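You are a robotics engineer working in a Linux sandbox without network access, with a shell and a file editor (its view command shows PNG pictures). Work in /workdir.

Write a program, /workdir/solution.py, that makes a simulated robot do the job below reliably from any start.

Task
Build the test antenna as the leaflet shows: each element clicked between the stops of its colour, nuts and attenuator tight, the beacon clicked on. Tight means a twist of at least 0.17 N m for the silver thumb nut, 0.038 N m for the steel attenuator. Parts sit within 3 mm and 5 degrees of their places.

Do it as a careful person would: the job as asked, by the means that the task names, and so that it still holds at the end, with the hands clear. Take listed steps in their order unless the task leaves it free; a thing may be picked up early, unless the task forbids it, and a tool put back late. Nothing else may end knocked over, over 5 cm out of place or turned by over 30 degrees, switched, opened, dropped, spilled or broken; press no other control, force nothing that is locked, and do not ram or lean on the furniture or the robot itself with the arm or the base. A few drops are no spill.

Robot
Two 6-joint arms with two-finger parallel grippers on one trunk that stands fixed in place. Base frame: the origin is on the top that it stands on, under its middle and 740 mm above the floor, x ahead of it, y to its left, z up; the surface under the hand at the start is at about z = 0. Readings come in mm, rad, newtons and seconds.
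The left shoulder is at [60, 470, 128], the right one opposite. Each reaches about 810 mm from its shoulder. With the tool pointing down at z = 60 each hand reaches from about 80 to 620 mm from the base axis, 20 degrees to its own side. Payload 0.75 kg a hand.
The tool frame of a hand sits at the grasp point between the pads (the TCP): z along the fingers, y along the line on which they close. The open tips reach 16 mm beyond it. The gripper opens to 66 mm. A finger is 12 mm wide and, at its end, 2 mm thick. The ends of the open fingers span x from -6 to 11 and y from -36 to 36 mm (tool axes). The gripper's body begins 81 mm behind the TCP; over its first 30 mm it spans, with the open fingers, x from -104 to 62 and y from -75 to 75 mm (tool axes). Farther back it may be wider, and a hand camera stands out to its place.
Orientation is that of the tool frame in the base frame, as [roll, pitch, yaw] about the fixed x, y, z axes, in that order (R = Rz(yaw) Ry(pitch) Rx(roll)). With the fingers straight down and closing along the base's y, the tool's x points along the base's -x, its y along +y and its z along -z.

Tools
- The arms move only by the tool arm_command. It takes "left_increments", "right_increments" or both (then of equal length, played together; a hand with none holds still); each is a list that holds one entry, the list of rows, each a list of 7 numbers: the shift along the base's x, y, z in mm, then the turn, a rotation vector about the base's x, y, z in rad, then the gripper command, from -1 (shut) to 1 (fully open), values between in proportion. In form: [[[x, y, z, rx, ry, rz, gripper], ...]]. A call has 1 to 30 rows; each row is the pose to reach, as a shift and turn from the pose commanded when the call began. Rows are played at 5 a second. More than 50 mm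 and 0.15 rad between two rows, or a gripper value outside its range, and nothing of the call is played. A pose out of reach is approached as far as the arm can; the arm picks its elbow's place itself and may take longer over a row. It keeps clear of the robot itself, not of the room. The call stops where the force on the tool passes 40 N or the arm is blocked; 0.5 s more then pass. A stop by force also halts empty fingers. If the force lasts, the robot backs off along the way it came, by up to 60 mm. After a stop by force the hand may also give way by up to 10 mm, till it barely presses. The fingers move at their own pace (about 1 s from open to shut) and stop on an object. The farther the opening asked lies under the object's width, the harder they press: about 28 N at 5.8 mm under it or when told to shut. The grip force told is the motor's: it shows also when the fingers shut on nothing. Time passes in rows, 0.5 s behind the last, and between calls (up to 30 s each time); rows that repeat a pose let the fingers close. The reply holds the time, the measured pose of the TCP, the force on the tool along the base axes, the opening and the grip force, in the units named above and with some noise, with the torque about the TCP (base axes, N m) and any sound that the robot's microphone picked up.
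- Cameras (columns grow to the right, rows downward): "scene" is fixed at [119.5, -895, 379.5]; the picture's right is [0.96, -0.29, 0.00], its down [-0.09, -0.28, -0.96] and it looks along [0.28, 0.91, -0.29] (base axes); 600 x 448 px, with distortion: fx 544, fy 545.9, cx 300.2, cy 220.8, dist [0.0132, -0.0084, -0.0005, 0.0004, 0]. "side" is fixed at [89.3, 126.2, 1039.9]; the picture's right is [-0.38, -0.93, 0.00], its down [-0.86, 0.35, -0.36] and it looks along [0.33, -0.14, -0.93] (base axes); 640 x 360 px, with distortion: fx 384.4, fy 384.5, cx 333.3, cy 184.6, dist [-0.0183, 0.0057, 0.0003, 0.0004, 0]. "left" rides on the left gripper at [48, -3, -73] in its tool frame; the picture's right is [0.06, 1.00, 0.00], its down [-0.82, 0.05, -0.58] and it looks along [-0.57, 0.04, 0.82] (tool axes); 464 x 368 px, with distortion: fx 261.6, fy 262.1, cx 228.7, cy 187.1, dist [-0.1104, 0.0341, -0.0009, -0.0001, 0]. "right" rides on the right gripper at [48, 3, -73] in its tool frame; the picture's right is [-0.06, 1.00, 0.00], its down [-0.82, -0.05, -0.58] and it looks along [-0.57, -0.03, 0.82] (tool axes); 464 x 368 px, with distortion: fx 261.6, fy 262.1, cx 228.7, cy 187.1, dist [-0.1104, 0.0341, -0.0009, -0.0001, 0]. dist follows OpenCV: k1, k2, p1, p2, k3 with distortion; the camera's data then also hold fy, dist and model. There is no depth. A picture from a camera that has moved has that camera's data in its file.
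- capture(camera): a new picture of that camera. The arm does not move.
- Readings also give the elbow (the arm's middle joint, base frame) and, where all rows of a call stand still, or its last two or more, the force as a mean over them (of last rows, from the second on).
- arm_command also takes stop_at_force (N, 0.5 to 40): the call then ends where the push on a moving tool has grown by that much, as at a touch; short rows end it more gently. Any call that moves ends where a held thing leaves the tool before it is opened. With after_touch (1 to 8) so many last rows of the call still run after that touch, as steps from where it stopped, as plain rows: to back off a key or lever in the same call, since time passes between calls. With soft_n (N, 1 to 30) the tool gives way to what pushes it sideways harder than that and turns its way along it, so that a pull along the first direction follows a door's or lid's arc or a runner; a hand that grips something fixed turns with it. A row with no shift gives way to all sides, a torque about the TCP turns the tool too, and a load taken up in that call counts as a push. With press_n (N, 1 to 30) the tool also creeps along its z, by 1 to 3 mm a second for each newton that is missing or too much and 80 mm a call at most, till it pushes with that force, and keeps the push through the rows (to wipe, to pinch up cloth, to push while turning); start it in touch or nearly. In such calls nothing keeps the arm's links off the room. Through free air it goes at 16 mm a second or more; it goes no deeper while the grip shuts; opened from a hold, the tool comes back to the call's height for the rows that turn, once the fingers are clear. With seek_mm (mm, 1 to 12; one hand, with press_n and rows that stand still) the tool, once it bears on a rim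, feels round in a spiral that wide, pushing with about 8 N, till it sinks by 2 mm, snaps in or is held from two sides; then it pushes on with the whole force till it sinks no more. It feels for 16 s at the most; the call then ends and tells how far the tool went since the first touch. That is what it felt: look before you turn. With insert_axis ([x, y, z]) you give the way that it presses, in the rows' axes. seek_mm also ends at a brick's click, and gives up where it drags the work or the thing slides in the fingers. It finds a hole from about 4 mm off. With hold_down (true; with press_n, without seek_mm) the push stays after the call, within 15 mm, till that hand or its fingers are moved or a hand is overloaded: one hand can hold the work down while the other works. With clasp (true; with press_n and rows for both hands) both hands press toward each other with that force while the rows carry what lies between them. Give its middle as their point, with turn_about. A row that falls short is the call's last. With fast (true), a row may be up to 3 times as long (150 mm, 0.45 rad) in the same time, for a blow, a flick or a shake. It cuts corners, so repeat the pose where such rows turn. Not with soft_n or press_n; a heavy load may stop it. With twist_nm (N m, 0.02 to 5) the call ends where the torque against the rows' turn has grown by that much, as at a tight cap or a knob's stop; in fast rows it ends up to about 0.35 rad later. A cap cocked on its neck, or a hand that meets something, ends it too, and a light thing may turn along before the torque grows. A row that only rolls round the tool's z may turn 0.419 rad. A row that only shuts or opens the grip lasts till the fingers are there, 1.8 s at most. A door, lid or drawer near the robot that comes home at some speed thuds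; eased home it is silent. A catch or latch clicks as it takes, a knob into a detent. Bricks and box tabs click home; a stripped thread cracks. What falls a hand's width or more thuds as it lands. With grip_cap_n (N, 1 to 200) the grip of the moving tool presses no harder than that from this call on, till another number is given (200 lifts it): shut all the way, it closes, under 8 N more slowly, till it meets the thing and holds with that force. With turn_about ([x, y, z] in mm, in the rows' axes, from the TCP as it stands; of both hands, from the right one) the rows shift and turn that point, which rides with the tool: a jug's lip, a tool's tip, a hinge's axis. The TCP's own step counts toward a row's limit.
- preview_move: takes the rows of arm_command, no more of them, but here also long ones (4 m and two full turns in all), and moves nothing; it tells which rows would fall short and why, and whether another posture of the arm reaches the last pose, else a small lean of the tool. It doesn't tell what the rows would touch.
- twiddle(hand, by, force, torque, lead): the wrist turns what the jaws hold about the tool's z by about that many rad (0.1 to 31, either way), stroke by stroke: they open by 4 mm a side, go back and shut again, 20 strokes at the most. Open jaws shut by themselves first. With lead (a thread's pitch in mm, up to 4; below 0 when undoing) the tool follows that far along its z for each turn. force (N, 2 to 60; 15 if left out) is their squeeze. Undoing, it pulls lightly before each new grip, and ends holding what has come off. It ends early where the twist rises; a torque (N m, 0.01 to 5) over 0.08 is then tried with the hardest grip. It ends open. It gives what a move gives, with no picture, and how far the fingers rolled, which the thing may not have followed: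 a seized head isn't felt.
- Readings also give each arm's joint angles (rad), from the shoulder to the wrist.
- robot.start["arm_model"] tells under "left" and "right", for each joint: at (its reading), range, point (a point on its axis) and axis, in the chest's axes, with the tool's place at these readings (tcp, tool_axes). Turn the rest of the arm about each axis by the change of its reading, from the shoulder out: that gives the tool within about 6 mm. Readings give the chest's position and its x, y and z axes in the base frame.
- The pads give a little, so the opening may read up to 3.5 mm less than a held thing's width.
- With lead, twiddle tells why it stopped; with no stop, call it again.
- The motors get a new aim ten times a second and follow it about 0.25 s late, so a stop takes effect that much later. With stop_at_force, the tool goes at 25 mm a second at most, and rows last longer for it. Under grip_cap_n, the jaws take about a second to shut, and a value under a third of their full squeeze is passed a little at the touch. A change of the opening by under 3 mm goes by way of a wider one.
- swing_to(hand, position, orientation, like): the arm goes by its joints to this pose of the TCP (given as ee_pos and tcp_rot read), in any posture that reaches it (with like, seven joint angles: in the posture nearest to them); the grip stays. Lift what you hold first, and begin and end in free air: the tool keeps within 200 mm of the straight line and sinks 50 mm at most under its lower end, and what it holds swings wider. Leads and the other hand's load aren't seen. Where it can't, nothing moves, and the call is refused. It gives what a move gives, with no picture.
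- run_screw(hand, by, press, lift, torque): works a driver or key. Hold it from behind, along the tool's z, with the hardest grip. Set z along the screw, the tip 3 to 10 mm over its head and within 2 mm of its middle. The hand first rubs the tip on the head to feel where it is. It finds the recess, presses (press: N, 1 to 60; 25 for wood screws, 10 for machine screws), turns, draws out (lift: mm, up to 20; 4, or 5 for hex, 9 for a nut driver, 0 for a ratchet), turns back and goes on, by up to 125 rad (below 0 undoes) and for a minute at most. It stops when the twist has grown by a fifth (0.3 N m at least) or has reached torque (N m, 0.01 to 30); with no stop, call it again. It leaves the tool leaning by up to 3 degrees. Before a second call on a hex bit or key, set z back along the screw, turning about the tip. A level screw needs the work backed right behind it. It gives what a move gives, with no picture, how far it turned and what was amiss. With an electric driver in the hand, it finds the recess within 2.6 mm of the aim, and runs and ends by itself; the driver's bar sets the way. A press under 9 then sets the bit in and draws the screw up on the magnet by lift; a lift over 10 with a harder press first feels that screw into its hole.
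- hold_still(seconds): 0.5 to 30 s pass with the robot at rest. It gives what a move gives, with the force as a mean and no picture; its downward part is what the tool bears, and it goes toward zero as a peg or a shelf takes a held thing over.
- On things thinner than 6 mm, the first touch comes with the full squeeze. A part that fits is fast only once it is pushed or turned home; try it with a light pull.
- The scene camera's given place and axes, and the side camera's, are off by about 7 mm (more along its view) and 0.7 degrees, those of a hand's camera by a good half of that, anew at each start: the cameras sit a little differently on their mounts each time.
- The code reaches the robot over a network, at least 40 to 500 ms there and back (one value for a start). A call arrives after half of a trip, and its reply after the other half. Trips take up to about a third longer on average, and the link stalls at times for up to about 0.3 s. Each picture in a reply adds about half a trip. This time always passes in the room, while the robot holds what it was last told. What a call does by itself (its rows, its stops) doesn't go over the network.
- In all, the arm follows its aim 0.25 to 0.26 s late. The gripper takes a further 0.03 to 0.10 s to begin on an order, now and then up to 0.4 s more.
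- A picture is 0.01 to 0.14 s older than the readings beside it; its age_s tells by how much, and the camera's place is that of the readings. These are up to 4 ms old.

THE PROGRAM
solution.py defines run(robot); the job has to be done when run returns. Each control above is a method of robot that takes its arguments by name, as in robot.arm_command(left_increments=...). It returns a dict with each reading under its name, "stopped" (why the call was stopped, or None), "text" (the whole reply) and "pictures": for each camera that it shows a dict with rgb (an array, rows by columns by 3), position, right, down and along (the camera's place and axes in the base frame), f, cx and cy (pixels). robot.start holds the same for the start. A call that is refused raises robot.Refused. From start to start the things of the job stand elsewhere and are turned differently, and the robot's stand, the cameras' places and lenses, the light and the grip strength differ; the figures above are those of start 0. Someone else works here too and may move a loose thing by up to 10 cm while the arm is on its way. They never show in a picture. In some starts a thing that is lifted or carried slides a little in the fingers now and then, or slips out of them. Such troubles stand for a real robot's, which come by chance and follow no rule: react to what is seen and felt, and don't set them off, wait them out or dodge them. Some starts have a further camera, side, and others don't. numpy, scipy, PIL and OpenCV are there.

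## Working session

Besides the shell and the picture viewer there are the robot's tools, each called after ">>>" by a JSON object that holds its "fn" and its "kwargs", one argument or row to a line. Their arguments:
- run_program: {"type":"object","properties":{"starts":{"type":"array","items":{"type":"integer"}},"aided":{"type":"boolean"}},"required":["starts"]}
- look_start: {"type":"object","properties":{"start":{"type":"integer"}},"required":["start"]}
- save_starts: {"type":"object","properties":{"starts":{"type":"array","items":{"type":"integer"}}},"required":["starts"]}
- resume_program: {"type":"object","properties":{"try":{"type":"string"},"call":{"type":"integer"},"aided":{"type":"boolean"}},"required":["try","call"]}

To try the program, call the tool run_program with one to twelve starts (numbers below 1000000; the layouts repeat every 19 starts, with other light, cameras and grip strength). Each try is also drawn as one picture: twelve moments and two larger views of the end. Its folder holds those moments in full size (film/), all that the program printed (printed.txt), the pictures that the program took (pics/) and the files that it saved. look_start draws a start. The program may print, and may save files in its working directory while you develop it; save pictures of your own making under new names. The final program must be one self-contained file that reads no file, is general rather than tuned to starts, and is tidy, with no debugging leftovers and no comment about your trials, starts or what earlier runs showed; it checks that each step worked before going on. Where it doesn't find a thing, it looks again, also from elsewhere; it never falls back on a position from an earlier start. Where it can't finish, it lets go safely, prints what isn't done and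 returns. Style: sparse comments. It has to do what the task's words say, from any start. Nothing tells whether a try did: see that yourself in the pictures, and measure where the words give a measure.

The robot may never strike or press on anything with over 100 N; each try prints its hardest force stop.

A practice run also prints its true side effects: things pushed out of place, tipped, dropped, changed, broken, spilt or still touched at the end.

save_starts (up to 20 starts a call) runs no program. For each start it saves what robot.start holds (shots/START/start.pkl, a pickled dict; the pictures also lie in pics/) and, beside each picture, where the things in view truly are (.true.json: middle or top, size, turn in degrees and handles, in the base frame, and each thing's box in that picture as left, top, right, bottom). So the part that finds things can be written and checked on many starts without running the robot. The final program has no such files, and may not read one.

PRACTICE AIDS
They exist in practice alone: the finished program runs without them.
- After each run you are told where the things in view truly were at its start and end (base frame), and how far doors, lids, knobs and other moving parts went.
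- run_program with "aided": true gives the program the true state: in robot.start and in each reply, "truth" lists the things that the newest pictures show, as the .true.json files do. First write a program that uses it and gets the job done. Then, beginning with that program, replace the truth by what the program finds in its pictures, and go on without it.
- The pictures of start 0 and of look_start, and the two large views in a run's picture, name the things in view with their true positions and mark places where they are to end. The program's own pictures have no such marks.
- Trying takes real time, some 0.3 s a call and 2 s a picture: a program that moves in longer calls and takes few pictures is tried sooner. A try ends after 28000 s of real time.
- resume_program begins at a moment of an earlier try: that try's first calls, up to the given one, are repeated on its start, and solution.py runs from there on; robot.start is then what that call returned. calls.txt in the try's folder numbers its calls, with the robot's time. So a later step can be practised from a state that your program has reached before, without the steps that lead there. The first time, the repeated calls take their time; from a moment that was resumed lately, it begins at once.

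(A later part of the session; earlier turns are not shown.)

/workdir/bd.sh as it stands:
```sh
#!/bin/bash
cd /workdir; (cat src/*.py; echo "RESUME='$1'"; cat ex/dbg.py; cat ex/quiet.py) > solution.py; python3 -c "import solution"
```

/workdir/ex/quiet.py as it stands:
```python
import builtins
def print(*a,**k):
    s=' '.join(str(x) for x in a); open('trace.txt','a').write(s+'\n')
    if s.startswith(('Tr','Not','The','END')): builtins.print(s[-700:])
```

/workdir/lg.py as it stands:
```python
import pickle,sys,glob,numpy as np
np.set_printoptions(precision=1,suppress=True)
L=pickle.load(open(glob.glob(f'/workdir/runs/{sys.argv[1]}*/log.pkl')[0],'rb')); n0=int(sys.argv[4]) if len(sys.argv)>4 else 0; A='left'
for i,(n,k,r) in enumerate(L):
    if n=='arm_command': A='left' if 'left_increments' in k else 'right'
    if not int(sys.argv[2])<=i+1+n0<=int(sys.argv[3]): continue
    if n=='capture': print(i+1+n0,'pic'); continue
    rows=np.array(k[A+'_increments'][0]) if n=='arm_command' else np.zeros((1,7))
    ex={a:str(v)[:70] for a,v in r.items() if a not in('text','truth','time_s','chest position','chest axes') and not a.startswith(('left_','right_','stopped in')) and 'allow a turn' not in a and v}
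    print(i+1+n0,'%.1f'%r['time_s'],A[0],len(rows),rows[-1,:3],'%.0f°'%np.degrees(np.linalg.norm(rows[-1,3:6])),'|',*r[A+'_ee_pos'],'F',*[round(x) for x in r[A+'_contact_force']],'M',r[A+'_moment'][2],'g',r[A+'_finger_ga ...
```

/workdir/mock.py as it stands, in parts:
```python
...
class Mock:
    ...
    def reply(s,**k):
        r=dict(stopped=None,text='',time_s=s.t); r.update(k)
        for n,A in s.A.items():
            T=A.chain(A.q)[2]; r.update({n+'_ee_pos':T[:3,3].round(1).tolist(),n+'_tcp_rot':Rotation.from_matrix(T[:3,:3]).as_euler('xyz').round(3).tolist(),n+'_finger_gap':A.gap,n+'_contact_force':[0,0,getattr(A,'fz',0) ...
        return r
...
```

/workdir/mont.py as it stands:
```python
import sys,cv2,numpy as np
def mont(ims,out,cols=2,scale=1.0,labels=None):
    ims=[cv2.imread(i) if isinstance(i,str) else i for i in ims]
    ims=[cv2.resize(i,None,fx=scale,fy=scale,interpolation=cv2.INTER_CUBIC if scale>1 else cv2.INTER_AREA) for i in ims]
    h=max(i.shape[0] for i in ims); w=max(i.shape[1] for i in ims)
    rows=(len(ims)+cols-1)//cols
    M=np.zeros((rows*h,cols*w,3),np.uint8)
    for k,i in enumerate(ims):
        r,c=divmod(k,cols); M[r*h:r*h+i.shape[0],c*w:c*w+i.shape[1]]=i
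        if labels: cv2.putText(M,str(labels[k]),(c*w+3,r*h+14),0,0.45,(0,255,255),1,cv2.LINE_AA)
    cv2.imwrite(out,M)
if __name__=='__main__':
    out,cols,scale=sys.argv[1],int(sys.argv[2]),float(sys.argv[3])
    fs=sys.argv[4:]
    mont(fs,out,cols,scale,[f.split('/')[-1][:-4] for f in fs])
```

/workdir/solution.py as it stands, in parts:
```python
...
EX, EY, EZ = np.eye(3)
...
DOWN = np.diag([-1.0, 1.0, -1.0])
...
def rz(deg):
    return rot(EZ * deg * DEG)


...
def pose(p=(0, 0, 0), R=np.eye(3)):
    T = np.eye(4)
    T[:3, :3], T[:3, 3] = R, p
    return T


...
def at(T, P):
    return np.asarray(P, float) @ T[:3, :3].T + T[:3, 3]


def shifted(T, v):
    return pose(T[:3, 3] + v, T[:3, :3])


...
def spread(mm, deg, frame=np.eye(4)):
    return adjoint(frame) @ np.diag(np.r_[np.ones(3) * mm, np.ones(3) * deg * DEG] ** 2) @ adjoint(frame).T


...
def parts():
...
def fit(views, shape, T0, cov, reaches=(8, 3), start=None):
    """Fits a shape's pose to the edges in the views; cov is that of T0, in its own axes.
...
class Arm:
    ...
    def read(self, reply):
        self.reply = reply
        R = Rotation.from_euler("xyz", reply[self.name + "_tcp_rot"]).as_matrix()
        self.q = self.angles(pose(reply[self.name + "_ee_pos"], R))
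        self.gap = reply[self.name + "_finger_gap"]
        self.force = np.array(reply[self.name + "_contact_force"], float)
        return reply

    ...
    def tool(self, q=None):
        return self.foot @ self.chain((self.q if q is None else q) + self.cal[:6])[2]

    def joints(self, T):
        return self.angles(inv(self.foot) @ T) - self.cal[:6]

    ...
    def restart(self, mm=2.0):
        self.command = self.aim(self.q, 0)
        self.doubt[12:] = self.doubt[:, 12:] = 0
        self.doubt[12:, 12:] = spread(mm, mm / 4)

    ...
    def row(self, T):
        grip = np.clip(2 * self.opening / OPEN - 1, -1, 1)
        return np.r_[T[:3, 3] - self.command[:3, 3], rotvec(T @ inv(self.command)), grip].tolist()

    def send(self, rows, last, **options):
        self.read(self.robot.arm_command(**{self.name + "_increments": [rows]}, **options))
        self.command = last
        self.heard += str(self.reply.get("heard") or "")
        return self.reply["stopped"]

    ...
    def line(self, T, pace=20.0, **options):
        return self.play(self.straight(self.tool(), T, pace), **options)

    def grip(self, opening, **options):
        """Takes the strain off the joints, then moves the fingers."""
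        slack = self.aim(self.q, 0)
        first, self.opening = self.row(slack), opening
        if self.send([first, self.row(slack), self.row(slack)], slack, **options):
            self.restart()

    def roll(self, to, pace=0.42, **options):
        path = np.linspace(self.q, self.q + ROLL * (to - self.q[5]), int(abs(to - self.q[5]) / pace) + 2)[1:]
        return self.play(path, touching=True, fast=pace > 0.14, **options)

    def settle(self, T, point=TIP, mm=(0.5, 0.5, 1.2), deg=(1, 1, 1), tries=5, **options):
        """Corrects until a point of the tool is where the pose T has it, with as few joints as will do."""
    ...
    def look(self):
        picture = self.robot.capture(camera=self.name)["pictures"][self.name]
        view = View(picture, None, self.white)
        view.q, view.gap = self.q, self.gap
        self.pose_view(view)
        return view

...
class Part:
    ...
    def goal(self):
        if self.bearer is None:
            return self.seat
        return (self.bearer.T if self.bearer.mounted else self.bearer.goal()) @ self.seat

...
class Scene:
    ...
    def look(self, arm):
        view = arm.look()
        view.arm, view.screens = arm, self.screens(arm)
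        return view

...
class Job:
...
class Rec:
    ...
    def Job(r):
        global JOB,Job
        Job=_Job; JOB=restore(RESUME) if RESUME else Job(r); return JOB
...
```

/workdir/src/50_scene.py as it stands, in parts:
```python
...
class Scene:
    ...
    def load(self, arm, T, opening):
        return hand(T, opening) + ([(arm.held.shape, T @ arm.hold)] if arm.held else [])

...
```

```bash
cd /workdir && ls runs | tail; python3 lg.py 028 630 642 629; echo; python3 lg.py 027_start214 618 660; tail -50 runs/027_start214/trace.txt | cut -c1-150
```

```text
024_start205
024_start206
024_start207
024_start208
025_start214
025_start226
026_start226
027_start214
027_start226
028_start214
630 pic
631 1136.8 l 4 [ 0.  -0.8 14.8] 72° | 363.4 89.5 153.6 F 2 -2 -1 M 0.0 g 23.5 0.2 
632 1137.8 l 1 [ 1.2  2.9 -5.3] 1° | 366.0 89.8 153.6 F 3 -4 1 M 0.0 g 23.5 0.1 
633 1138.8 l 1 [-2.7 -2.1 -8.2] 1° | 364.0 88.7 152.7 F 3 -2 2 M -0.03 g 23.5 0.0 
634 1139.8 l 1 [-0.6 -0.8 -5.6] 1° | 363.1 87.9 152.1 F 1 -1 4 M -0.05 g 23.5 0.1 
635 1140.8 l 1 [ 0.1 -0.1 -5. ] 1° | 362.4 87.4 147.3 F -1 2 2 M 0.03 g 23.5 0.1 
636 1141.8 l 1 [1.  0.6 0. ] 0° | 362.6 87.8 146.9 F 2 -2 4 M 0.01 g 23.5 0.0 
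637 1142.9 l 1 [0.7 0.1 0. ] 0° | 362.7 88.1 146.6 F 0 0 2 M -0.03 g 23.5 0.0 
638 1145.6 l 3 [-1.2 -1.4 16.2] 2° | 362.8 88.2 149.6 F -4 4 -4 M -0.04 g 13.5 3.6 ['heardpop']
639 1147.7 l 7 [ 0.2 -0.   3.4] 161° | 362.2 89.6 158.1 F -6 8 -5 M -0.01 g 13.4 3.5 
640 1149.9 l 7 [-0.1  0.1 -0.4] 161° | 363.2 85.5 156.9 F 5 -8 6 M -0.02 g 14.1 2.9 
641 1151.6 l 3 [ 0.3 -2.5  7.4] 1° | 363.4 86.4 158.0 F -2 4 -4 M 0.0 g 24.0 0.0 ['heardthud']
642 pic

618 1118.4 l 21 [ 47.9  30.8 -49.1] 119° | 358.7 108.4 165.1 F 2 -3 4 M 0.03 g 12.3 33.3 
619 pic
620 1120.6 l 4 [  5.1 -24.1  -3.8] 1° | 363.4 88.5 156.8 F -7 10 -2 M 0.0 g 12.3 33.2 
621 1121.6 l 1 [-1.   1.3 -2. ] 1° | 362.4 88.4 155.2 F -8 9 -4 M -0.03 g 12.3 32.8 
622 1122.6 l 1 [ 1.   0.8 -0. ] 0° | 362.4 88.5 155.3 F -7 8 -4 M 0.03 g 12.3 33.0 
623 1123.5 l 1 [ 0.5 -0.3  0. ] 0° | 363.5 89.3 155.3 F -6 7 -1 M 0.0 g 12.3 33.1 
624 1124.5 l 1 [-0.9 -0.7  0. ] 0° | 363.6 88.6 155.4 F -2 3 0 M -0.01 g 12.3 32.9 
625 1125.5 l 1 [-0.9  1.  -0.1] 0° | 362.2 89.2 155.2 F -8 10 -4 M 0.0 g 12.3 32.9 
626 1127.3 l 5 [-0.3  3.3  5.2] 2° | 362.5 89.7 147.7 F 8 -11 4 M 0.03 g 12.3 33.0 
627 1131.2 l 20 [  1.5  -5.1 -14.2] 153° | 363.5 89.3 147.5 F 0 0 1 M -0.06 g 12.3 33.3 ['stoppedstopped in row 10 (left hand): the torque grew by the amount asked; th']
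628 1132.4 l 1 [0. 0. 0.] 0° | 363.5 89.3 147.5 F -1 1 0 M -0.04 g 12.3 32.9 
629 1133.6 l 1 [0. 0. 0.] 0° | 363.7 89.5 147.5 F -1 1 -1 M 0.0 g 23.3 0.0 
630 1135.2 l 4 [ 0.1  0.3 -0.2] 73° | 363.4 88.8 144.7 F 5 -7 3 M -0.04 g 23.3 0.1 
631 1136.2 l 1 [ 0.8 -1.1  2.5] 0° | 363.3 88.8 145.1 F -4 6 -5 M -0.01 g 23.3 0.1 
632 1137.2 l 1 [ 0.8 -1.   1.7] 0° | 364.0 88.2 148.6 F -6 6 -4 M 0.04 g 23.3 0.1 
633 1138.1 l 1 [-3.3  2.2 -5.4] 1° | 363.3 88.2 146.2 F 5 -6 2 M -0.05 g 23.3 0.1 
634 1139.6 l 1 [ 1.9 -1.6  0.1] 0° | 363.6 87.7 146.1 F -1 1 0 M -0.01 g 13.2 7.5 
635 1143.0 l 7 [ 0.4 -0.7  0.4] 161° | 364.6 87.9 146.0 F 3 -4 7 M 0.03 g 13.1 8.1 ['heardpop']
636 1145.7 l 7 [-0.1  0.1 -0.4] 160° | 364.3 87.8 144.8 F 1 0 0 M 0.03 g 13.2 6.3 
637 1147.2 l 1 [ 0.7  0.1 -1.3] 0° | 365.3 86.6 144.4 F 3 -6 2 M -0.02 g 23.3 0.0 
638 1149.2 l 6 [ 0.7  1.3 42.7] 2° | 365.4 87.0 172.0 F 0 0 -5 M 0.0 g 23.3 0.0 
639 1151.0 l 3 [-27.3  10.4  35.8] 7° | 342.3 96.6 214.7 F 7 -10 5 M -0.03 g 66.0 0.1 
640 pic
641 1153.6 l 7 [28.6 51.6 23.3] 43° | 369.2 146.2 240.9 F 8 -9 4 M 0.03 g 66.0 0.1 
642 pic
643 1159.7 l 22 [ -2.2 -29.8 -38.2] 157° | 364.4 123.3 213.2 F -6 8 -4 M 0.02 g 31.6 0.1 
644 1164.3 l 19 [ -7.4 -13.3 -56. ] 114° | 358.9 107.9 162.4 F 1 -2 4 M 0.01 g 31.6 0.1 
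645 pic
646 1166.1 l 3 [  6.1 -21.   -3.8] 0° | 363.4 88.8 153.1 F -8 10 -3 M -0.04 g 31.6 0.1 
647 1167.1 l 1 [-0.9  2.7  1. ] 1° | 363.8 88.8 150.8 F 5 -5 3 M -0.05 g 31.6 0.1 
648 1168.1 l 1 [-0.6 -0.2 -2.4] 0° | 363.5 88.6 147.7 F 5 -5 3 M -0.03 g 31.6 0.1 
649 1169.6 l 1 [ 1.7 -0.3  3.3] 0° | 363.8 88.3 147.4 F 1 -1 0 M 0.02 g 12.2 33.0 
650 1170.8 l 2 [-0.8  1.  -6.1] 0° | 363.6 88.5 147.2 F 3 -3 5 M -0.03 g 12.2 33.0 
651 1176.4 l 20 [-1.5 -0.3 12.8] 153° | 362.1 88.3 147.2 F 8 -10 3 M 0.06 g 12.2 32.9 
652 1179.8 l 13 [  3.6  -1.6 -17. ] 104° | 362.6 89.8 146.8 F -7 10 0 M -0.04 g 12.2 33.4 
653 1181.3 l 1 [-2.1  1.9  9.4] 1° | 362.6 89.6 146.1 F 4 -4 1 M 0.02 g 23.4 0.0 
654 1183.5 l 7 [ 0.1 -0.2 -0.5] 168° | 362.8 89.9 146.0 F 3 -4 1 M -0.01 g 23.4 0.0 
655 1185.1 l 4 [-0.1  0.1 -0.3] 96° | 362.5 89.5 145.8 F 1 -1 0 M 0.02 g 23.4 0.0 
656 1186.1 l 1 [ 0.1 -1.7  2.7] 1° | 362.6 89.5 146.6 F -4 5 -4 M 0.02 g 23.4 0.1 
657 1187.3 l 1 [-0.2 -0.9  0.8] 0° | 361.9 88.4 147.2 F -3 5 -3 M -0.03 g 23.4 0.0 
658 1188.2 l 1 [0.7 0.5 0. ] 0° | 361.9 88.1 147.6 F -1 2 -2 M 0.0 g 23.4 0.0 
659 1189.5 l 1 [ 2.   1.7 -0. ] 0° | 362.3 88.4 147.9 F 0 0 -1 M 0.04 g 23.4 0.0 
660 1190.9 l 1 [-2.6 -0.7 -1.6] 0° | 362.6 88.3 148.0 F 4 -6 3 M 0.0 g 13.4 5.9 
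  599 grip 0.8,-0.5,1.2 F 5,-4,2 M-0.00 q-1.50 g 12.3 snap
  603 hold 0.63 0.9,-0.1,-0.1 r -0.2,0.2,0.0
  605 down 0.4,0.5,0.6 F -0,-2,6 M-0.04 q1.74 g 12.2 snap
  608 sight 0.64 0.9,0.1,0.1 r 0.0,-0.0,0.0
608 t1091 carry attenuator True left p0 c0.5/0.7 o18 [256.  52.  18.] [366.  99. 128.]
  611 sight 0.69 -0.5,0.1,0.2 r -0.2,-0.2,-0.0
  613 sight 0.70 -0.1,-0.1,-0.0 r -0.2,0.1,-0.0
  615 grip 0.1,-0.1,0.8 F -2,3,-0 M-0.01 q-1.82 g 12.4 snap
  619 hold 0.79 -0.0,0.0,-0.3 r -0.1,-0.6,0.0
  619 aim 0.84 -0.2,-0.2,1.1 r -0.1,-0.1,0.0
  625 over -0.9,0.5,10.3 F -8,10,-4 M0.00 q2.69 g 12.3 snap
  626 lower 1 -0.6,0.9,2.8 F 8,-11,4 M-0.03 q2.69 g 12.3 snap
  628 first 0.2,0.5,2.6 F -1,1,-0 M0.04 q1.53 g 12.3 
   HEARD 635 pop
  636 stroke 2.6 False 0.9,-0.6,-2.3 F 1,0,0 M-0.03 q-2.80 g 13.2 pop
Trouble: an element came off the boom
  642 in place 0.61 [365. 103. 122.] T1
  645 sight 0.67 0.2,-0.7,0.3 r -0.3,-0.2,-0.0
  649 grip 0.7,-0.4,-0.5 F 1,-1,0 M-0.02 q2.68 g 12.2 pop
  650 lower 1 0.5,-0.3,3.9 F 3,-3,5 M0.03 q2.68 g 12.2 pop
  652 first -0.4,0.7,3.3 F -7,10,0 M0.04 q-1.80 g 12.2 
  662 stroke 3.3 False -0.4,-0.3,0.7 F -0,0,-0 M-0.03 q-2.79 g 13.4 
  672 stroke 2.5 False -0.1,0.5,0.4 F 2,-2,1 M-0.02 q-2.79 g 13.5 
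   STOP 679 stopped in row 7 (left hand): the held thing left the tool; the commanded pose is now the measured one
Trouble: stopped in row 7 (left hand): the held thing left the tool; the commanded pose is now the measured one
  684 sight 0.22 0.3,0.4,-0.1 r 0.1,-0.2,0.0
Trouble: the attenuator is no longer where it was
  689 in place 0.16 [364. 102. 119.] T8
  702 found attenuator 0.00 [396. -22.  22.] T0
Trouble: the attenuator is nowhere to be seen
  777 in place 0.11 [366. 104. 114.] T3
  793 found attenuator 0.00 [375.  85.  30.] T95
Trouble: the attenuator is nowhere to be seen
  870 in place 0.56 [365. 102. 121.] T0
  872 sight 0.65 -1.1,-0.7,0.2 r -0.3,-0.0,0.0
  878 grip -0.1,-0.3,0.9 F 3,-2,1 M-0.05 q2.69 g 12.4 
  879 lower 1 0.3,-0.1,3.1 F 3,-5,7 M-0.02 q2.68 g 12.4 
  881 first -0.6,-0.3,2.1 F 6,-8,-1 M-0.20 q-1.76 g 12.5 
   STOP 888 stopped in row 7 (left hand): the held thing left the tool; the commanded pose is now the measured one
Trouble: stopped in row 7 (left hand): the held thing left the tool; the commanded pose is now the measured one
  893 sight 0.20 0.4,1.1,0.0 r 0.1,0.1,0.0
Trouble: the attenuator is no longer where it was
  898 in place 0.19 [365. 102. 115.] T1
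  910 found attenuator 0.00 [368.  -8.  29.] T74
Trouble: the attenuator is nowhere to be seen
  984 in place 0.19 [365. 102. 129.] T1
  998 found attenuator 0.00 [367. -12.  22.] T0
Trouble: the attenuator is nowhere to be seen
Not done: attenuator, beacon
END real 3214 calls 1069 t2182 cpu 312
```

```bash
cd /workdir && grep -n "attenuator" runs/027_start226/trace.txt | head -5; awk '/^647 /,0' runs/027_start226/trace.txt | head -24 | cut -c1-140; python3 lg.py 027_start226 658 676; ls ex; cat ex/e7.py | head -70
```

```text
18:  63 found attenuator 0.69 [433.  22.   8.] T0
248:628 t1065 carry attenuator False right p12 c1.1/0.5 o18 [433.  22.  19.] [251.  51.  19.]
255:647 t1103 carry attenuator True right p0 c0.5/1.0 o18 [253.  50.  18.] [368. 104. 128.]
267:Trouble: the fingers didn't shut on the attenuator as they should
277:Trouble: something is in the way of the fingers at the attenuator
647 t1103 carry attenuator True right p0 c0.5/1.0 o18 [253.  50.  18.] [368. 104. 128.]
  650 sight 0.65 0.0,-0.0,0.0 r 0.1,-0.1,0.0
  652 sight 0.63 -0.2,-0.2,-0.1 r 0.1,0.1,0.0
  655 grip -0.3,-0.6,-0.1 F -0,0,-0 M-0.00 q-1.61 g 12.8 snap
  658 hold 0.82 -0.0,0.0,-0.7 r -0.2,-0.2,-0.0
  658 aim 0.88 -0.1,0.5,0.3 r 0.0,-0.1,0.0
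  664 over -0.2,-0.7,10.6 F -10,-14,-6 M-0.01 q-2.69 g 12.8 snap
  665 lower 1 -0.1,-0.2,6.0 F 9,13,3 M-0.04 q-2.68 g 12.8 snap
   HEARD 666 pop
  666 stir 1 0.5,0.0,4.6 F 2,3,-1 M0.02 q-2.69 g 12.8 snappop
  668 first 1.4,-0.6,3.3 F 5,7,1 M-0.04 q1.79 g 12.8 
  678 stroke 3.3 False 0.0,-0.2,-3.0 F -7,-9,-2 M-0.00 q2.79 g 13.3 
Trouble: the fingers didn't shut on the attenuator as they should
  692 in place 0.61 [366. 103. 121.] T0
  694 sight 0.64 -0.0,-0.1,-0.1 r 0.2,0.1,0.0
  700 grip -0.7,-1.1,-0.0 F -6,-9,-0 M0.07 q-2.68 g 12.6 
  701 lower 1 -0.3,-0.0,3.3 F -9,-16,0 M-0.06 q-2.68 g 12.6 
  703 first 2.6,-1.1,2.6 F 8,10,2 M0.01 q1.79 g 12.6 
  713 stroke 2.6 False -0.8,-0.4,1.4 F 5,7,2 M-0.10 q2.80 g 13.2 
   STOP 719 stopped in row 7 (right hand): the held thing left the tool; the commanded pose is now the measured one
Trouble: stopped in row 7 (right hand): the held thing left the tool; the commanded pose is now the measured one
  724 sight 0.65 -1.1,0.5,-0.1 r -0.1,0.1,-0.0
Trouble: something is in the way of the fingers at the attenuator
Trouble: the hand fell short of its aim
658 pic
659 1121.8 r 4 [16.6 10.8 -9.1] 1° | 360.6 -8.2 157.1 F -10 -15 -6 M -0.03 g 12.8 20.0 
660 1122.7 r 1 [ 1.3  2.  -1.9] 0° | 362.2 -6.5 156.2 F -2 -4 2 M 0.01 g 12.8 20.1 
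661 1123.6 r 1 [-1.5 -1.4 -0.1] 1° | 362.2 -6.9 155.4 F 3 5 4 M -0.01 g 12.8 19.9 
662 1124.6 r 1 [-0.9 -0.3 -0. ] 0° | 361.3 -8.1 151.7 F 1 0 1 M -0.04 g 12.8 19.3 
663 1125.4 r 1 [0.  0.5 1. ] 0° | 360.8 -8.5 152.1 F -9 -13 -5 M -0.02 g 12.8 19.9 
664 1126.3 r 1 [0.2 0.2 0.6] 0° | 361.0 -7.9 155.7 F -10 -14 -6 M 0.01 g 12.8 20.5 
665 1128.0 r 5 [-2.  -1.3  8.9] 2° | 361.0 -7.3 151.2 F 9 13 3 M 0.04 g 12.8 19.6 
666 1131.0 r 11 [ 0.5 -0.3  0. ] 0° | 361.6 -7.1 149.8 F 2 3 -1 M -0.02 g 12.8 20.0 ['heardpop']
667 1135.7 r 20 [  2.8   2.8 -17.1] 153° | 362.4 -5.3 148.0 F 7 10 11 M 0.05 g 12.8 20.1 
668 1138.9 r 13 [-0.6 -3.9 18.9] 104° | 362.7 -7.6 148.4 F 5 7 1 M 0.04 g 12.8 19.9 
669 1140.3 r 1 [ 0.4  1.4 -9.3] 1° | 362.5 -7.3 148.6 F 6 8 2 M 0.05 g 23.7 0.0 
670 1142.4 r 7 [-0.3  0.4  0.4] 167° | 362.3 -7.9 149.7 F -4 -6 -4 M 0.02 g 23.7 0.1 
671 1144.0 r 4 [-0.  -0.1 -0.3] 96° | 362.9 -7.8 150.3 F 6 9 4 M -0.01 g 23.7 0.0 
672 1144.9 r 1 [-1.2  0.6 -2. ] 0° | 363.2 -7.3 149.1 F 7 10 4 M 0.02 g 23.7 0.0 
673 1145.8 r 1 [-0.5  0.3  0. ] 0° | 361.9 -7.5 150.7 F -8 -13 -5 M -0.02 g 23.7 0.1 
674 1146.6 r 1 [ 0.1  0.1 -1.4] 0° | 361.8 -7.4 150.9 F -5 -7 -3 M -0.02 g 23.7 0.1 
675 1147.5 r 1 [-0.5 -0.8 -1.6] 0° | 361.3 -6.5 146.6 F 6 9 4 M 0.02 g 23.7 0.1 
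676 1148.9 r 1 [0.7 0.4 2.8] 0° | 361.4 -6.2 147.2 F 8 11 8 M 0.01 g 13.4 5.5 
base.py
common.py
dbg.py
e1.py
e10.py
e2.py
e3.py
e4.py
e5.py
e6.py
e7.py
e8.py
e9.py
prim.py
quiet.py
x1.py
N0=370
def onto_top(A,sh,W,ztop,yaw,zs):
    R=A.robot; tip=at(W,[0,0,ztop]); T=upright(A,tip,yaw)
    fly(A,shifted(T,-20*T[:3,0]+[0,0,20])); A.line(shifted(T,-20*T[:3,0]+[0,0,12])); v=inhand(A,'hover')
    S,info,sc=fit([v],sh,W,spread(np.array([1,1,.4]),np.array([.3,.3,1])),(5,3)); print('  target',(S-W)[:3,3],'%.2f'%sc); snap(R,'target',v,[(sh,S)])
    tip=at(S,[0,0,ztop]); T=upright(A,tip,yaw); goal=pose(tip)
    for z in zs:
        r=A.line(shifted(T,[0,0,z]),pace=3,touching=z<1); state(A,z,goal)
        if 'snap' in r['text']: break
    return T,goal,tip
def main(R):
    y0=-110; arms=L,Rr=unpack(R,'/workdir/runs/019_start17/state_dip.pkl'); A=Rr; yaw=150
    pick(A,'attenuator',pose((433,22,8)),12,yaw,13.6)
    W=BOOM@pose((ELEMENTS['white'][0],0,BOOM_SIDE-LEG+.8))
    T,goal,tip=onto_top(A,SHAPES['white'],W,39,yaw,(10,4,-1,-3,-5)); inhand(A,'on')
    T=shifted(T,[0,0,(A.tool()-T)[2,3]-1])
    A.play([A.joints(shifted(turned(T,rz(-a),tip),[0,0,-a/360])) for a in np.arange(8,230,8)],touching=True); state(A,'first',goal)
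    z=at(A.tool(),TIP)[2]-1
    for k in range(8):
        A.grip(24); A.roll(-2.8)
        G=pose([*tip[:2],z+15.9],DOWN); q=A.joints(G); q[5]=-2.8; G=A.tool(q)
        n=R.n; A.settle(G,np.array([0,0,12.]),mm=(.8,.8,1.2),deg=(1,1,5),tries=4); st(A,'back %d'%(R.n-n),tip)
        v=A.look(); print('  truth',truth(R,'atten',tip,y0),truth(R,'dipole',tip,y0))
        A.grip(0,grip_cap_n=5)
        r=A.roll(2.8,twist_nm=.04); st(A,'turn',tip); z-=.5
        if r['stopped'] and k>1: break
    A.grip(24); A.roll(0); A.settle(shifted(A.tool(),np.r_[tip[:2],z]-at(A.tool(),[1.5,0,15.9]))); v=A.look(); snap(R,'seat',v,[]); print('  truth',truth(R,'atten',tip,y0)); A.grip(0,grip_cap_n=200); st(A,'hard',tip); save(R,'seat',pack(arms))
    for k in range(12): roll(A,.04 if k<8 else .15); st(A,'tight',tip)
    A.look(); print('  truth',truth(R,'atten',tip,y0)); letgo(A,14,30); up(A)
    t=truth(R,'atten',tip,y0); W=pose([*tip[:2],t[0][2]-17 if t else tip[2]-5])
    pick(A,'beacon',pose((450,-60,8)),22,yaw,21.4); up(A,200)
    onto_top(A,SHAPES['attenuator'],W,34,yaw,(10,4,-1,-3,-5,-7,-9,-11)); inhand(A,'on'); letgo(A,22,20); A.look(); print(truth(R,'beacon',tip,y0))
```

```bash
cd /workdir && cat > tq.py <<'E'
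import pickle,sys,glob,numpy as np
import dev
from dev import *
np.set_printoptions(precision=2,suppress=True,linewidth=200)
E
head -30 dev.py; python3 - <<'E'
import pickle,glob
L=pickle.load(open('/workdir/runs/027_start214/log.pkl','rb'))
print(L[626][2]['text']); print(L[634][2]['text'])
print([x for x in L[639][2]['truth'] if 'atten' in x['name'] or 'dipole' in x['name'] or 'beacon' in x['name']])
E
```

```text
import os; os.environ['OMP_NUM_THREADS']=os.environ['OPENBLAS_NUM_THREADS']='1'
import pickle,sys,time,json,glob
for f in sorted(glob.glob('/workdir/src/[1-8]*.py')): exec(compile(open(f).read(),f,'exec'))
from mont import mont
np.set_printoptions(precision=2, suppress=True, linewidth=200)
Y0=[-60,40,-110,-60,-60,-10,-60,-60,40,40,-60,-60,-10,40,40,-60,-110,-110,-110]
U=np.array([1,1,1,DEG,DEG,DEG])
def pics(r): return [dict(l,key=(r,i),y0=Y0[int(r.split('start')[1])%19]) for i,l in enumerate([l for l in pickle.load(open(f'runs/{r}/log.pkl','rb')) if l['kind']=='pic'])]
def draw(v,items,sc=2,mask=False):
    im=v.raw[...,::-1].copy()
    if mask: im[v.free==0]=im[v.free==0]//2+np.array([90,0,0],'u1')
    im=cv2.resize(im,None,fx=sc,fy=sc,interpolation=cv2.INTER_CUBIC)
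    for sh,T in items:
        i,rim,uv,n,ln=v.outline(sh,T)
        for u,r in zip(uv,rim): cv2.circle(im,tuple((((u+.5)*sc-.5)*8).round().astype(int)),6,(255,0,255) if r else (255,255,0),-1,cv2.LINE_AA,3)
    return im
class Fake:
    def __init__(s,start): s.start=start
    def capture(s,camera): return {'pictures':{camera:s.pic}}
def load_log(run):
    d=glob.glob(f'/workdir/runs/{run}')[0]; L=pickle.load(open(d+'/log.pkl','rb'))
    fs=sorted(glob.glob(d+'/pics/*.png'),key=lambda f:int(f.split('/')[-1].split('_')[0])); n=sum(l[0]=='capture' for l in L); fs=fs[len(fs)-n:]
    for l in L:
        if l[0]=='capture': l[2]['pictures'][l[1]['camera']]['file']=fs.pop(0)
    return L
def views_of(run,arms):
    V=[]; F=Fake(None)
    for n,k,r in load_log(run):
        for A in arms:
            if A.name+'_ee_pos' in r: A.read(r)
time_s: 1131.2
left_ee_pos: [363.5, 89.3, 147.5]
left_tcp_rot: [-3.112, -0.018, -2.498]
left_contact_force: [-0.3, -0.3, 0.7]
left_moment: [-0.14, -0.02, -0.06]
left_finger_gap: 12.3
left_grasp_force: 33.3
left_joint angles: [0.89, 0.443, 0.0, 1.216, 0.019, 1.454, 1.531]
left_elbow: [175.7, 328.0, 372.4]
right_ee_pos: [354.4, -396.1, 231.6]
right_tcp_rot: [-3.115, -0.005, -2.808]
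right_contact_force: [1.8, 0.5, 2.0]
right_moment: [-0.05, 0.08, -0.02]
right_finger_gap: 66.0
right_grasp_force: 0.0
right_joint angles: [0.264, -0.182, 0.0, 1.761, -0.026, 1.567, -0.07]
right_elbow: [63.6, -470.5, 432.8]
left joints allow a turn about the tool's z of: [4.538, -1.396]
chest position: [0.1, -0.0, 128.1]
chest axes: [[1.0, 0.0, 0.0], [0.0, 1.0, 0.0], [0.0, 0.0, 1.0]]
stopped in row 10 (left hand): the torque grew by the amount asked; the commanded pose is now the measured one
time_s: 1143.0
left_ee_pos: [364.6, 87.9, 146.0]
left_tcp_rot: [-3.123, 0.04, 2.258]
left_contact_force: [3.4, -4.4, 6.9]
left_moment: [0.13, 0.19, 0.03]
left_finger_gap: 13.1
left_grasp_force: 8.1
left_joint angles: [0.89, 0.442, 0.0, 1.225, 0.019, 1.435, 0.003]
left_elbow: [175.1, 328.9, 371.4]
right_ee_pos: [354.2, -396.2, 231.3]
right_tcp_rot: [-3.115, -0.005, -2.808]
right_contact_force: [1.2, 0.1, 0.6]
right_moment: [0.0, 0.06, -0.03]
right_finger_gap: 66.0
right_grasp_force: 0.1
right_joint angles: [0.264, -0.182, 0.0, 1.763, -0.026, 1.566, -0.07]
right_elbow: [63.6, -470.5, 432.8]
left joints allow a turn about the tool's z of: [2.967, -2.967]
chest position: [0.1, -0.0, 128.1]
chest axes: [[1.0, 0.0, 0.0001], [0.0, 1.0, 0.0], [-0.0001, 0.0, 1.0]]
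heard: pop
[{'name': 'white dipole', 'centre': [365.0, 92.0, 105.0], 'size': [22.0, 62.0, 39.0], 'yaw': 90.0, 'tilt': 0, 'foot_top_z': [86.0, 125.0]}]
```

```bash
cd /workdir && grep -n "twiddle" -r ex/*.py runs/*/calls.txt | cut -c1-220 | head; grep -l "pop" runs/*/printed.txt runs/*/trace.txt 2>/dev/null; ls runs | head -40 | tr '\n' ' '; ls runs/020*/; cut -c1-170 runs/020*/printed.txt | head -70
```

```text
runs/011_start17/calls.txt:215:215 312.3 s twiddle
runs/011_start17/calls.txt:217:217 364.1 s twiddle
runs/020_start17/printed.txt
runs/027_start214/trace.txt
runs/027_start226/trace.txt
runs/028_start214/trace.txt
002_start1 003_start0 005_start1 006_start1 006_start101 006_start18 006_start23 007_start1 008_start1 008_start2 009_start2 010_start17 011_start17 012_start17 013_start17 014_start1 014_start17 015_start17 016_start17 017_start17 018_start17 019_start17 020_start17 021_start17 022_start5 023_start190 023_start191 023_start192 023_start193 023_start194 023_start195 023_start196 023_start197 023_start198 023_start199 024_start200 024_start201 024_start202 024_start203 024_start204 calls.txt
d0373_attenuator_pre.jpg
d0377_attenuator_shut.jpg
d0382_attenuator_hover.jpg
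d0382_target.jpg
d0388_attenuator_on.jpg
d0434_seat.jpg
d0455_beacon_pre.jpg
d0465_beacon_shut.jpg
film
film.png
log.pkl
pics
printed.txt
solution.py
state_seat.pkl
attenuator seen [433.15  22.1    8.07] [ 0.07  0.02 -0.  ] score 0.80
  over [-0.12 -1.46 14.21]
  near [-0.18 -0.36  1.02]
  settled 0 0.85 [-0.18 -0.36  1.02]
  gap 12.6 33.0 {} [-0.3  0.3 -0.4]
  in hand shut [ 3.64  0.27 28.97] axis [ 0.25 -1.14] moved [-0.32  0.71  0.45] score 0.70
  gap 12.6
  in hand hover [ 3.58  0.17 28.69] axis [ 0.76 -0.42] moved [-0.07 -0.1  -0.28] score 0.92
  target [1.04 0.03 0.09] 0.82
   383 10 [-1.5   0.74 10.03] [ 0.02 -0.21] F [-10.3 -14.6  -5.7] gap 12.6 []
   384 4 [-0.62  0.2   4.02] [ 0.02 -0.2 ] F [11.5 17.1  4.4] gap 12.6 []
   385 -1 [ 0.04  0.03 -0.77] [ 0.04 -0.02] F [ 7.9 13.   4.2] gap 12.6 []
   386 -3 [-0.37  0.13 -3.19] [ 0.03 -0.14] F [11.1 18.5  4.6] gap 12.6 []
   387 -5 [-0.26  0.27 -3.55] [-0.36 -0.25] F [ 6.1 10.  15.8] gap 12.6 []
  in hand on [ 3.48  0.18 28.61] axis [ 1.05 -0.48] moved [-0.1   0.01 -0.09] score 0.87
   390 first [-0.09  0.02 -3.96] [-0.1   0.06] F [ 9.7 16.4  5.3] gap 12.6 ['pop']
   396 back 3 t481 [0.04 0.69 8.57] q5 -2.803 F [2.5 3.2 1.5] Mz 0.018 gap 24.0 0.0 []
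  truth None (array([366., 102., 105.]), 89.0, 0)
   400 turn t487 [ 1.01  1.42 14.57] q5 2.799 F [4.7 7.5 3.2] Mz -0.039 gap 13.0 6.2 []
   407 back 4 t495 [-0.29  0.79  8.89] q5 -2.804 F [ -8.8 -12.6  -4.6] Mz 0.002 gap 24.1 0.0 []
  truth None (array([366., 102., 107.]), 90.0, 0)
   411 turn t500 [-0.08  0.41 14.52] q5 2.794 F [-5.2 -8.  -4.5] Mz 0.012 gap 13.6 6.9 []
   415 back 1 t506 [-0.11  0.09  6.36] q5 -2.801 F [0.3 0.6 3. ] Mz -0.016 gap 24.1 0.0 []
  truth None (array([366., 102., 107.]), 91.0, 0)
   419 turn t512 [-0.33  0.17  5.66] q5 2.798 F [4.  6.9 1.1] Mz -0.047 gap 13.4 5.9 []
   426 back 4 t521 [ 0.35 -0.21  5.16] q5 -2.802 F [ 4.7  6.  -1.3] Mz 0.035 gap 24.4 0.0 []
  truth None (array([366., 102., 107.]), 88.0, 0)
   429 turn t525 [ 1.8  -0.74 10.37] q5 -0.661 F [-2.9 -5.9 -2.1] Mz -0.003 gap 0.1 0.0 ['stopped in row 7 (right hand): the held thing left the tool; the commanded pose 
  truth None
   435 hard t530 [1.15 2.28 4.27] q5 -0.011 F [10.6 14.5  8. ] Mz -0.022 gap 12.3 32.9 []
SAVED seat 435
   436 tight t531 [0.63 1.89 5.47] q5 0.016 F [ -7.4 -10.1  -0.7] Mz -0.024 gap 12.3 33.3 []
   437 tight t532 [0.57 1.78 4.17] q5 0.052 F [ 8.8 13.9  8.5] Mz -0.075 gap 12.3 33.5 []
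   438 tight t532 [0.52 1.57 8.28] q5 0.100 F [-10.5 -14.4  -8.3] Mz -0.078 gap 12.3 33.1 []
   439 tight t533 [0.6  1.68 8.37] q5 0.131 F [ 0.2 -0.9 -0.4] Mz -0.189 gap 12.3 32.8 []
   440 tight t534 [0.69 1.59 8.36] q5 0.171 F [0.2 1.1 1.1] Mz -0.186 gap 12.4 32.5 []
   441 tight t535 [0.7  1.58 8.37] q5 0.211 F [ 0.  -0.3  0.6] Mz -0.166 gap 12.5 32.7 []
   442 tight t535 [0.78 1.59 8.36] q5 0.253 F [0.1 0.3 1.7] Mz -0.145 gap 12.5 33.2 []
   443 tight t536 [0.8  1.59 8.37] q5 0.299 F [-4.8 -9.  -4.3] Mz -0.145 gap 12.5 33.5 []
   444 tight t537 [1.52 1.51 8.57] q5 0.447 F [1.5 2.8 0.8] Mz -0.049 gap 12.4 32.4 []
   445 tight t538 [1.71 1.42 8.56] q5 0.592 F [2.8 2.8 2.2] Mz -0.168 gap 12.4 32.9 []
   446 tight t539 [2.24 1.2  6.56] q5 0.740 F [ 9.5 12.4  9. ] Mz -0.165 gap 12.5 33.2 []
   447 tight t540 [2.55 0.7  6.46] q5 0.894 F [10.2 12.7  8. ] Mz -0.073 gap 12.5 32.9 []
  truth None
   open 26.6 {}
    {}
beacon seen [451.04 -56.13   7.94] [-0.06 -0.    0.  ] score 0.09
  over [-2.66 33.91 59.83]
  near [ 11.92 -13.11  30.37]
  settled 5 140.35 [  4.65 -88.76  18.03]
  gap 0.0 18.7 {} [  3.42 -34.3   31.51]
  in hand shut [106.61 -59.25  86.55] axis [ 7.37 20.02] moved [0. 0. 0.] score 0.00
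  gap 0.0
Traceback (most recent call last):
  File "solution.py", line 819, in run
    try: main(R)
         ~~~~^^^
  File "solution.py", line 882, in main
    onto_top(A,SHAPES['attenuator'],W,34,yaw,(10,4,-1,-3,-5,-7,-9,-11)); inhand(A,'on'); letgo(A,22,20); A.look(); print(truth(R,'beacon',tip,y0))
    ~~~~~~~~^^^^^^^^^^^^^^^^^^^^^^^^^^^^^^^^^^^^^^^^^^^^^^^^^^^^^^^^^^^
  File "solution.py", line 854, in onto_top
    fly(A,shifted(T,-20*T[:3,0]+[0,0,20])); A.line(shifted(T,-20*T[:3,0]+[0,0,12])); v=inhand(A,'hover')
    ~~~^^^^^^^^^^^^^^^^^^^^^^^^^^^^^^^^^^^
  File "solution.py", line 756, in fly
    assert A.reaches(T),(A.name,T[:3,3],A.joints(T))
           ~~~~~~~~~^^^
AssertionError: ('right', array([232.78, 146.9 , 258.53]), array([ 1.25,  0.89,  0.19, -0.04,  2.42, -1.41]))
```

```bash
cd /workdir && cut -c1-170 runs/021*/printed.txt | head -24; grep -n -i -B3 -A6 "twiddle" runs/011_start17/solution.py | cut -c1-220 | tail -40; grep -n -i -A3 "twid\|rolled" runs/011_start17/printed.txt | cut -c1-400 | head -30; sed -n 213,218p runs/011_start17/calls.txt
```

```text
   436 0.6 t531 [0.94 1.33 5.67] q5 -0.185 F [ 6.4 11.1 11.4] Mz -0.012 gap 12.4 33.4 []
   437 1 t532 [0.2  1.11 5.57] q5 -0.350 F [ -8.  -10.6   0.2] Mz 0.056 gap 12.4 32.9 []
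   438 1.2 t533 [-0.15  1.11  5.35] q5 -0.517 F [-0.1  0.1  7.2] Mz 0.038 gap 12.4 33.6 []
   439 1.4 t534 [-0.25  0.96  5.37] q5 -0.685 F [ 2.6  4.7 10.9] Mz 0.047 gap 12.4 32.8 []
   440 1.6 t535 [-0.6   0.74  5.27] q5 -0.853 F [ -7.6 -10.7   5.1] Mz -0.001 gap 12.4 32.7 []
   441 0 t536 [-0.63  0.6   5.61] q5 -1.018 F [ 9.9 15.6  8.1] Mz 0.035 gap 12.4 32.8 []
[366.23 102.27 119.17] 0.8219577995114253
[365.82 102.81 117.76] 0.821222055919306
beacon seen [450.26 -59.15   7.88] [ 0.12 -0.   -0.  ] score 0.12
  over [ 4.71 -6.7  14.92]
  near [ 2.68 -4.86  1.93]
  settled 5 0.99 [ 0.29 -0.43 -0.45]
  gap 0.0 19.8 {} [ 0.4  -1.81 -0.09]
  in hand shut [ 8.62  0.99 36.22] axis [-24.78   0.67] moved [-1.79  0.31 -0.13] score 0.12
  gap 0.0
  in hand hover [ 7.   -0.25 36.11] axis [-24.61   0.33] moved [-1.62 -1.23 -0.11] score 0.09
  target [-0.2  -0.43  0.16] 0.81
   469 10 [2.26 0.33 9.24] [ 0.88 -0.47] F [6.3 9.9 2.9] gap 0.0 []
   470 4 [ 1.8  -0.95  3.71] [ 0.55 -0.06] F [ 8.1 10.9  2.4] gap 0.0 []
   471 -1 [ 0.9  -1.19 -2.18] [ 0.55 -0.06] F [7.7 9.9 1.8] gap 0.0 []
   472 -3 [ 0.53 -0.58 -2.66] [ 0.47 -0.22] F [1.1 1.  0. ] gap 0.0 []
   473 -5 [ 0.78 -0.3  -5.46] [ 0.47 -0.22] F [0.  1.6 3.8] gap 0.0 []
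   474 -7 [ 1.38 -1.07 -5.54] [0.36 0.04] F [1.9 1.8 2.5] gap 0.0 []
   475 -9 [ 0.73 -1.1  -8.17] [0.52 0.05] F [3.8 5.4 3.8] gap 0.0 []
801-        if r['stopped']: break
802-    inhand(A,'on')
803-    for k in range(4):
804:        r=A.read(R.twiddle(hand=A.name,by=20,force=15,torque=.25,lead=1.0)); state(A,'tw',goal); print(r['text'][:200]); A.look(); print('  truth',truth(R,'nut',goal[:3,3],y0))
805-        if r['stopped']: break
44:   215 tw t312 [ 1.96 -0.55 -4.22] lean [-2.27 -1.13] F [ 2.7 -2.7  1.8] M [-0.06, 0.02, -0.03] gap 65.8 {'fingers rolled': 2.67, 'strokes': 5}
45-time_s: 312.3
46-left_ee_pos: [366.8, 72.6, 118.5]
47-left_tcp_rot: [-3.084, 0.033, -0.637]
--
53:   217 tw t364 [ 3.12 -2.61 -6.86] lean [-2.88 -1.36] F [ 5.3 -5.4  9.4] M [0.14, 0.24, 0.05] gap 24.2 {'stopped': 'the arm has no room for the strokes', 'fingers rolled': 4.695, 'strokes': 6}
54-time_s: 364.1
55-left_ee_pos: [368.3, 71.0, 116.0]
56-left_tcp_rot: [-3.077, 0.047, -0.857]
213 248.0 s arm_command
214 248.1 s capture
215 312.3 s twiddle
216 312.4 s capture
217 364.1 s twiddle
218 364.2 s capture
```

```bash
cd /workdir && cat > ex/xb.py <<'E'
def setup(R):
    global J,S,W,A,P,D,axis
    J=Job(R); S=J.scene; W=J.worker; A=S.arms[0]; R.n=629; A.read(R.start); A.restart(); A.opening=23.6; A.parked=False
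    P=S.parts[-2]; D=P.bearer; axis=P.goal()[:3,3]+[-.2,-.2,1]; P.T=None; A.heard=''
def tr():
    v=S.look(A); t=[(x['name'][:5],x['centre'],x['yaw'],x['tilt']) for x in REC.log[-1][2]['truth'] if 'atten' in x['name'] or 'dipole' in x['name']]
    T,_,sc=fit([v],P.shape,pose(axis+2*EZ),spread(np.array([.8,.8,3]),1),(8,4,3)); print('   att',T[:3,3]-axis,'%.2f'%sc,t); return T
def st(tag):
    T=A.tool(); print(REC.n,tag,at(T,12*EZ)-axis,'F',A.force,'M',A.reply['left_moment'],'g',A.gap,A.reply['left_grasp_force'],A.heard); h=A.heard; A.heard=''; return h
def raw(d,**k):
    T=shifted(A.command,d); A.send([A.row(T)],T,**k)
def over(yaw,z): return pose(axis+(25.9+z)*EZ,rz(yaw)@DOWN)
E
cat > ex/x2.py <<'E'
def _run(R):
    setup(R); st('start'); A.grip(34); st('open')
    for yaw in (90,0):
        T=over(yaw,3); A.roll(A.joints(T)[5]); d=T[:3,1]
        for k in (-5,5,-5,3): A.line(shifted(T,k*d),pace=3)
        A.line(shifted(T,7*d),pace=3); st('dir %s'%d)
        for k in range(22):
            raw(.5*d)
            if 'pop' in st('push'): break
        A.line(T,pace=3); X=tr(); T=shifted(T,(X[:3,3]-axis)*[1,1,0]); A.settle(T,12*EZ); A.grip(0,grip_cap_n=200); st('shut')
        A.line(shifted(A.tool(),-.5*EZ),touching=True); st('edge')
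        for k in range(14):
            raw(-.7*EZ)
            if 'snap' in st('down'): break
        if yaw==0:
            A.line(shifted(A.tool(),.2*EZ),touching=True); st('edge')
            for k in range(14):
                raw(.7*EZ)
                if 'pop' in st('up'): break
            A.line(shifted(A.tool(),3*EZ),touching=True); tr()
        A.grip(34); tr()
E
cat > bx2.sh <<'E'
#!/bin/bash
cd /workdir; ./bd.sh /workdir/runs/027_start214/ck608.pkl; cat ex/xb.py ex/$1.py >> solution.py; python3 -c "import solution"
E
chmod +x bx2.sh; ./bx2.sh x2
```

```text
(no output)
```

>>> {"fn": "resume_program", "kwargs": {
  "try": "027_start214",
  "call": 629,
  "aided": true
}}

```text
start 214: the program ran to its end; ended at 1256 s after 115 calls; force stops 0; side effects: none; picture: runs/029_start214/film.png
truly, at the start (base frame, mm): aluminium boom middle [273.0, -10.0, 24.0], turned -90.0 degrees; black post middle [626.0, 288.0, 23.0], turned -82.0 degrees; cream bush middle [472.0, 168.0, 14.0], turned -106.0 degrees; black post middle [466.0, -300.0, 31.0], turned 178.0 degrees; cream bush middle [150.0, -213.0, 6.0], turned 148.0 degrees; silver thumb nut middle [312.0, 144.0, 15.0], turned -1.0 degrees; silver thumb nut middle [305.0, -256.0, 15.0], turned 76.0 degrees; black reflector middle [177.0, -287.0, 16.0], turned -173.0 degrees; white dipole middle [499.0, 260.0, 20.0], turned -13.0 degrees; brown director middle [389.0, -351.0, 24.0], turned 36.0 degrees; red director middle [190.0, 338.0, 16.0], turned -171.0 degrees; orange director middle [496.0, -124.0, 16.0], turned -168.0 degrees; yellow director middle [185.0, 208.0, 16.0], turned -39.0 degrees; green director middle [166.0, -154.0, 16.0], turned 165.0 degrees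; blue director middle [240.0, 293.0, 24.0], turned -106.0 degrees; purple director middle [182.0, 126.0, 16.0], turned 167.0 degrees
truly, at the end (base frame, mm): aluminium boom middle [365.0, -9.0, 89.0], turned -90.0 degrees; black post middle [366.0, 166.0, 45.0], turned 8.0 degrees; cream bush middle [365.0, 166.0, 74.0], turned -169.0 degrees; black post middle [366.0, -185.0, 45.0], turned 55.0 degrees; cream bush middle [365.0, -186.0, 74.0], turned -138.0 degrees; silver thumb nut middle [365.0, 166.0, 102.0], turned 71.0 degrees; silver thumb nut middle [365.0, -186.0, 102.0], turned 180.0 degrees; black reflector middle [365.0, 129.0, 102.0], turned -91.0 degrees; white dipole middle [365.0, 93.0, 107.0], turned 90.0 degrees; brown director middle [365.0, 55.0, 102.0], turned 91.0 degrees; red director middle [365.0, 21.0, 102.0], turned 92.0 degrees; orange director middle [365.0, -13.0, 102.0], turned -89.0 degrees; yellow director middle [365.0, -47.0, 102.0], turned -89.0 degrees; green director middle [365.0, -81.0, 102.0], turned -90.0 degrees; blue director middle [365.0, -115.0, 102.0], turned 89.0 degrees; purple director middle [365.0, -149.0, 102.0], turned 88.0 degrees
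END real 234 calls 744 t1256 cpu 2
```

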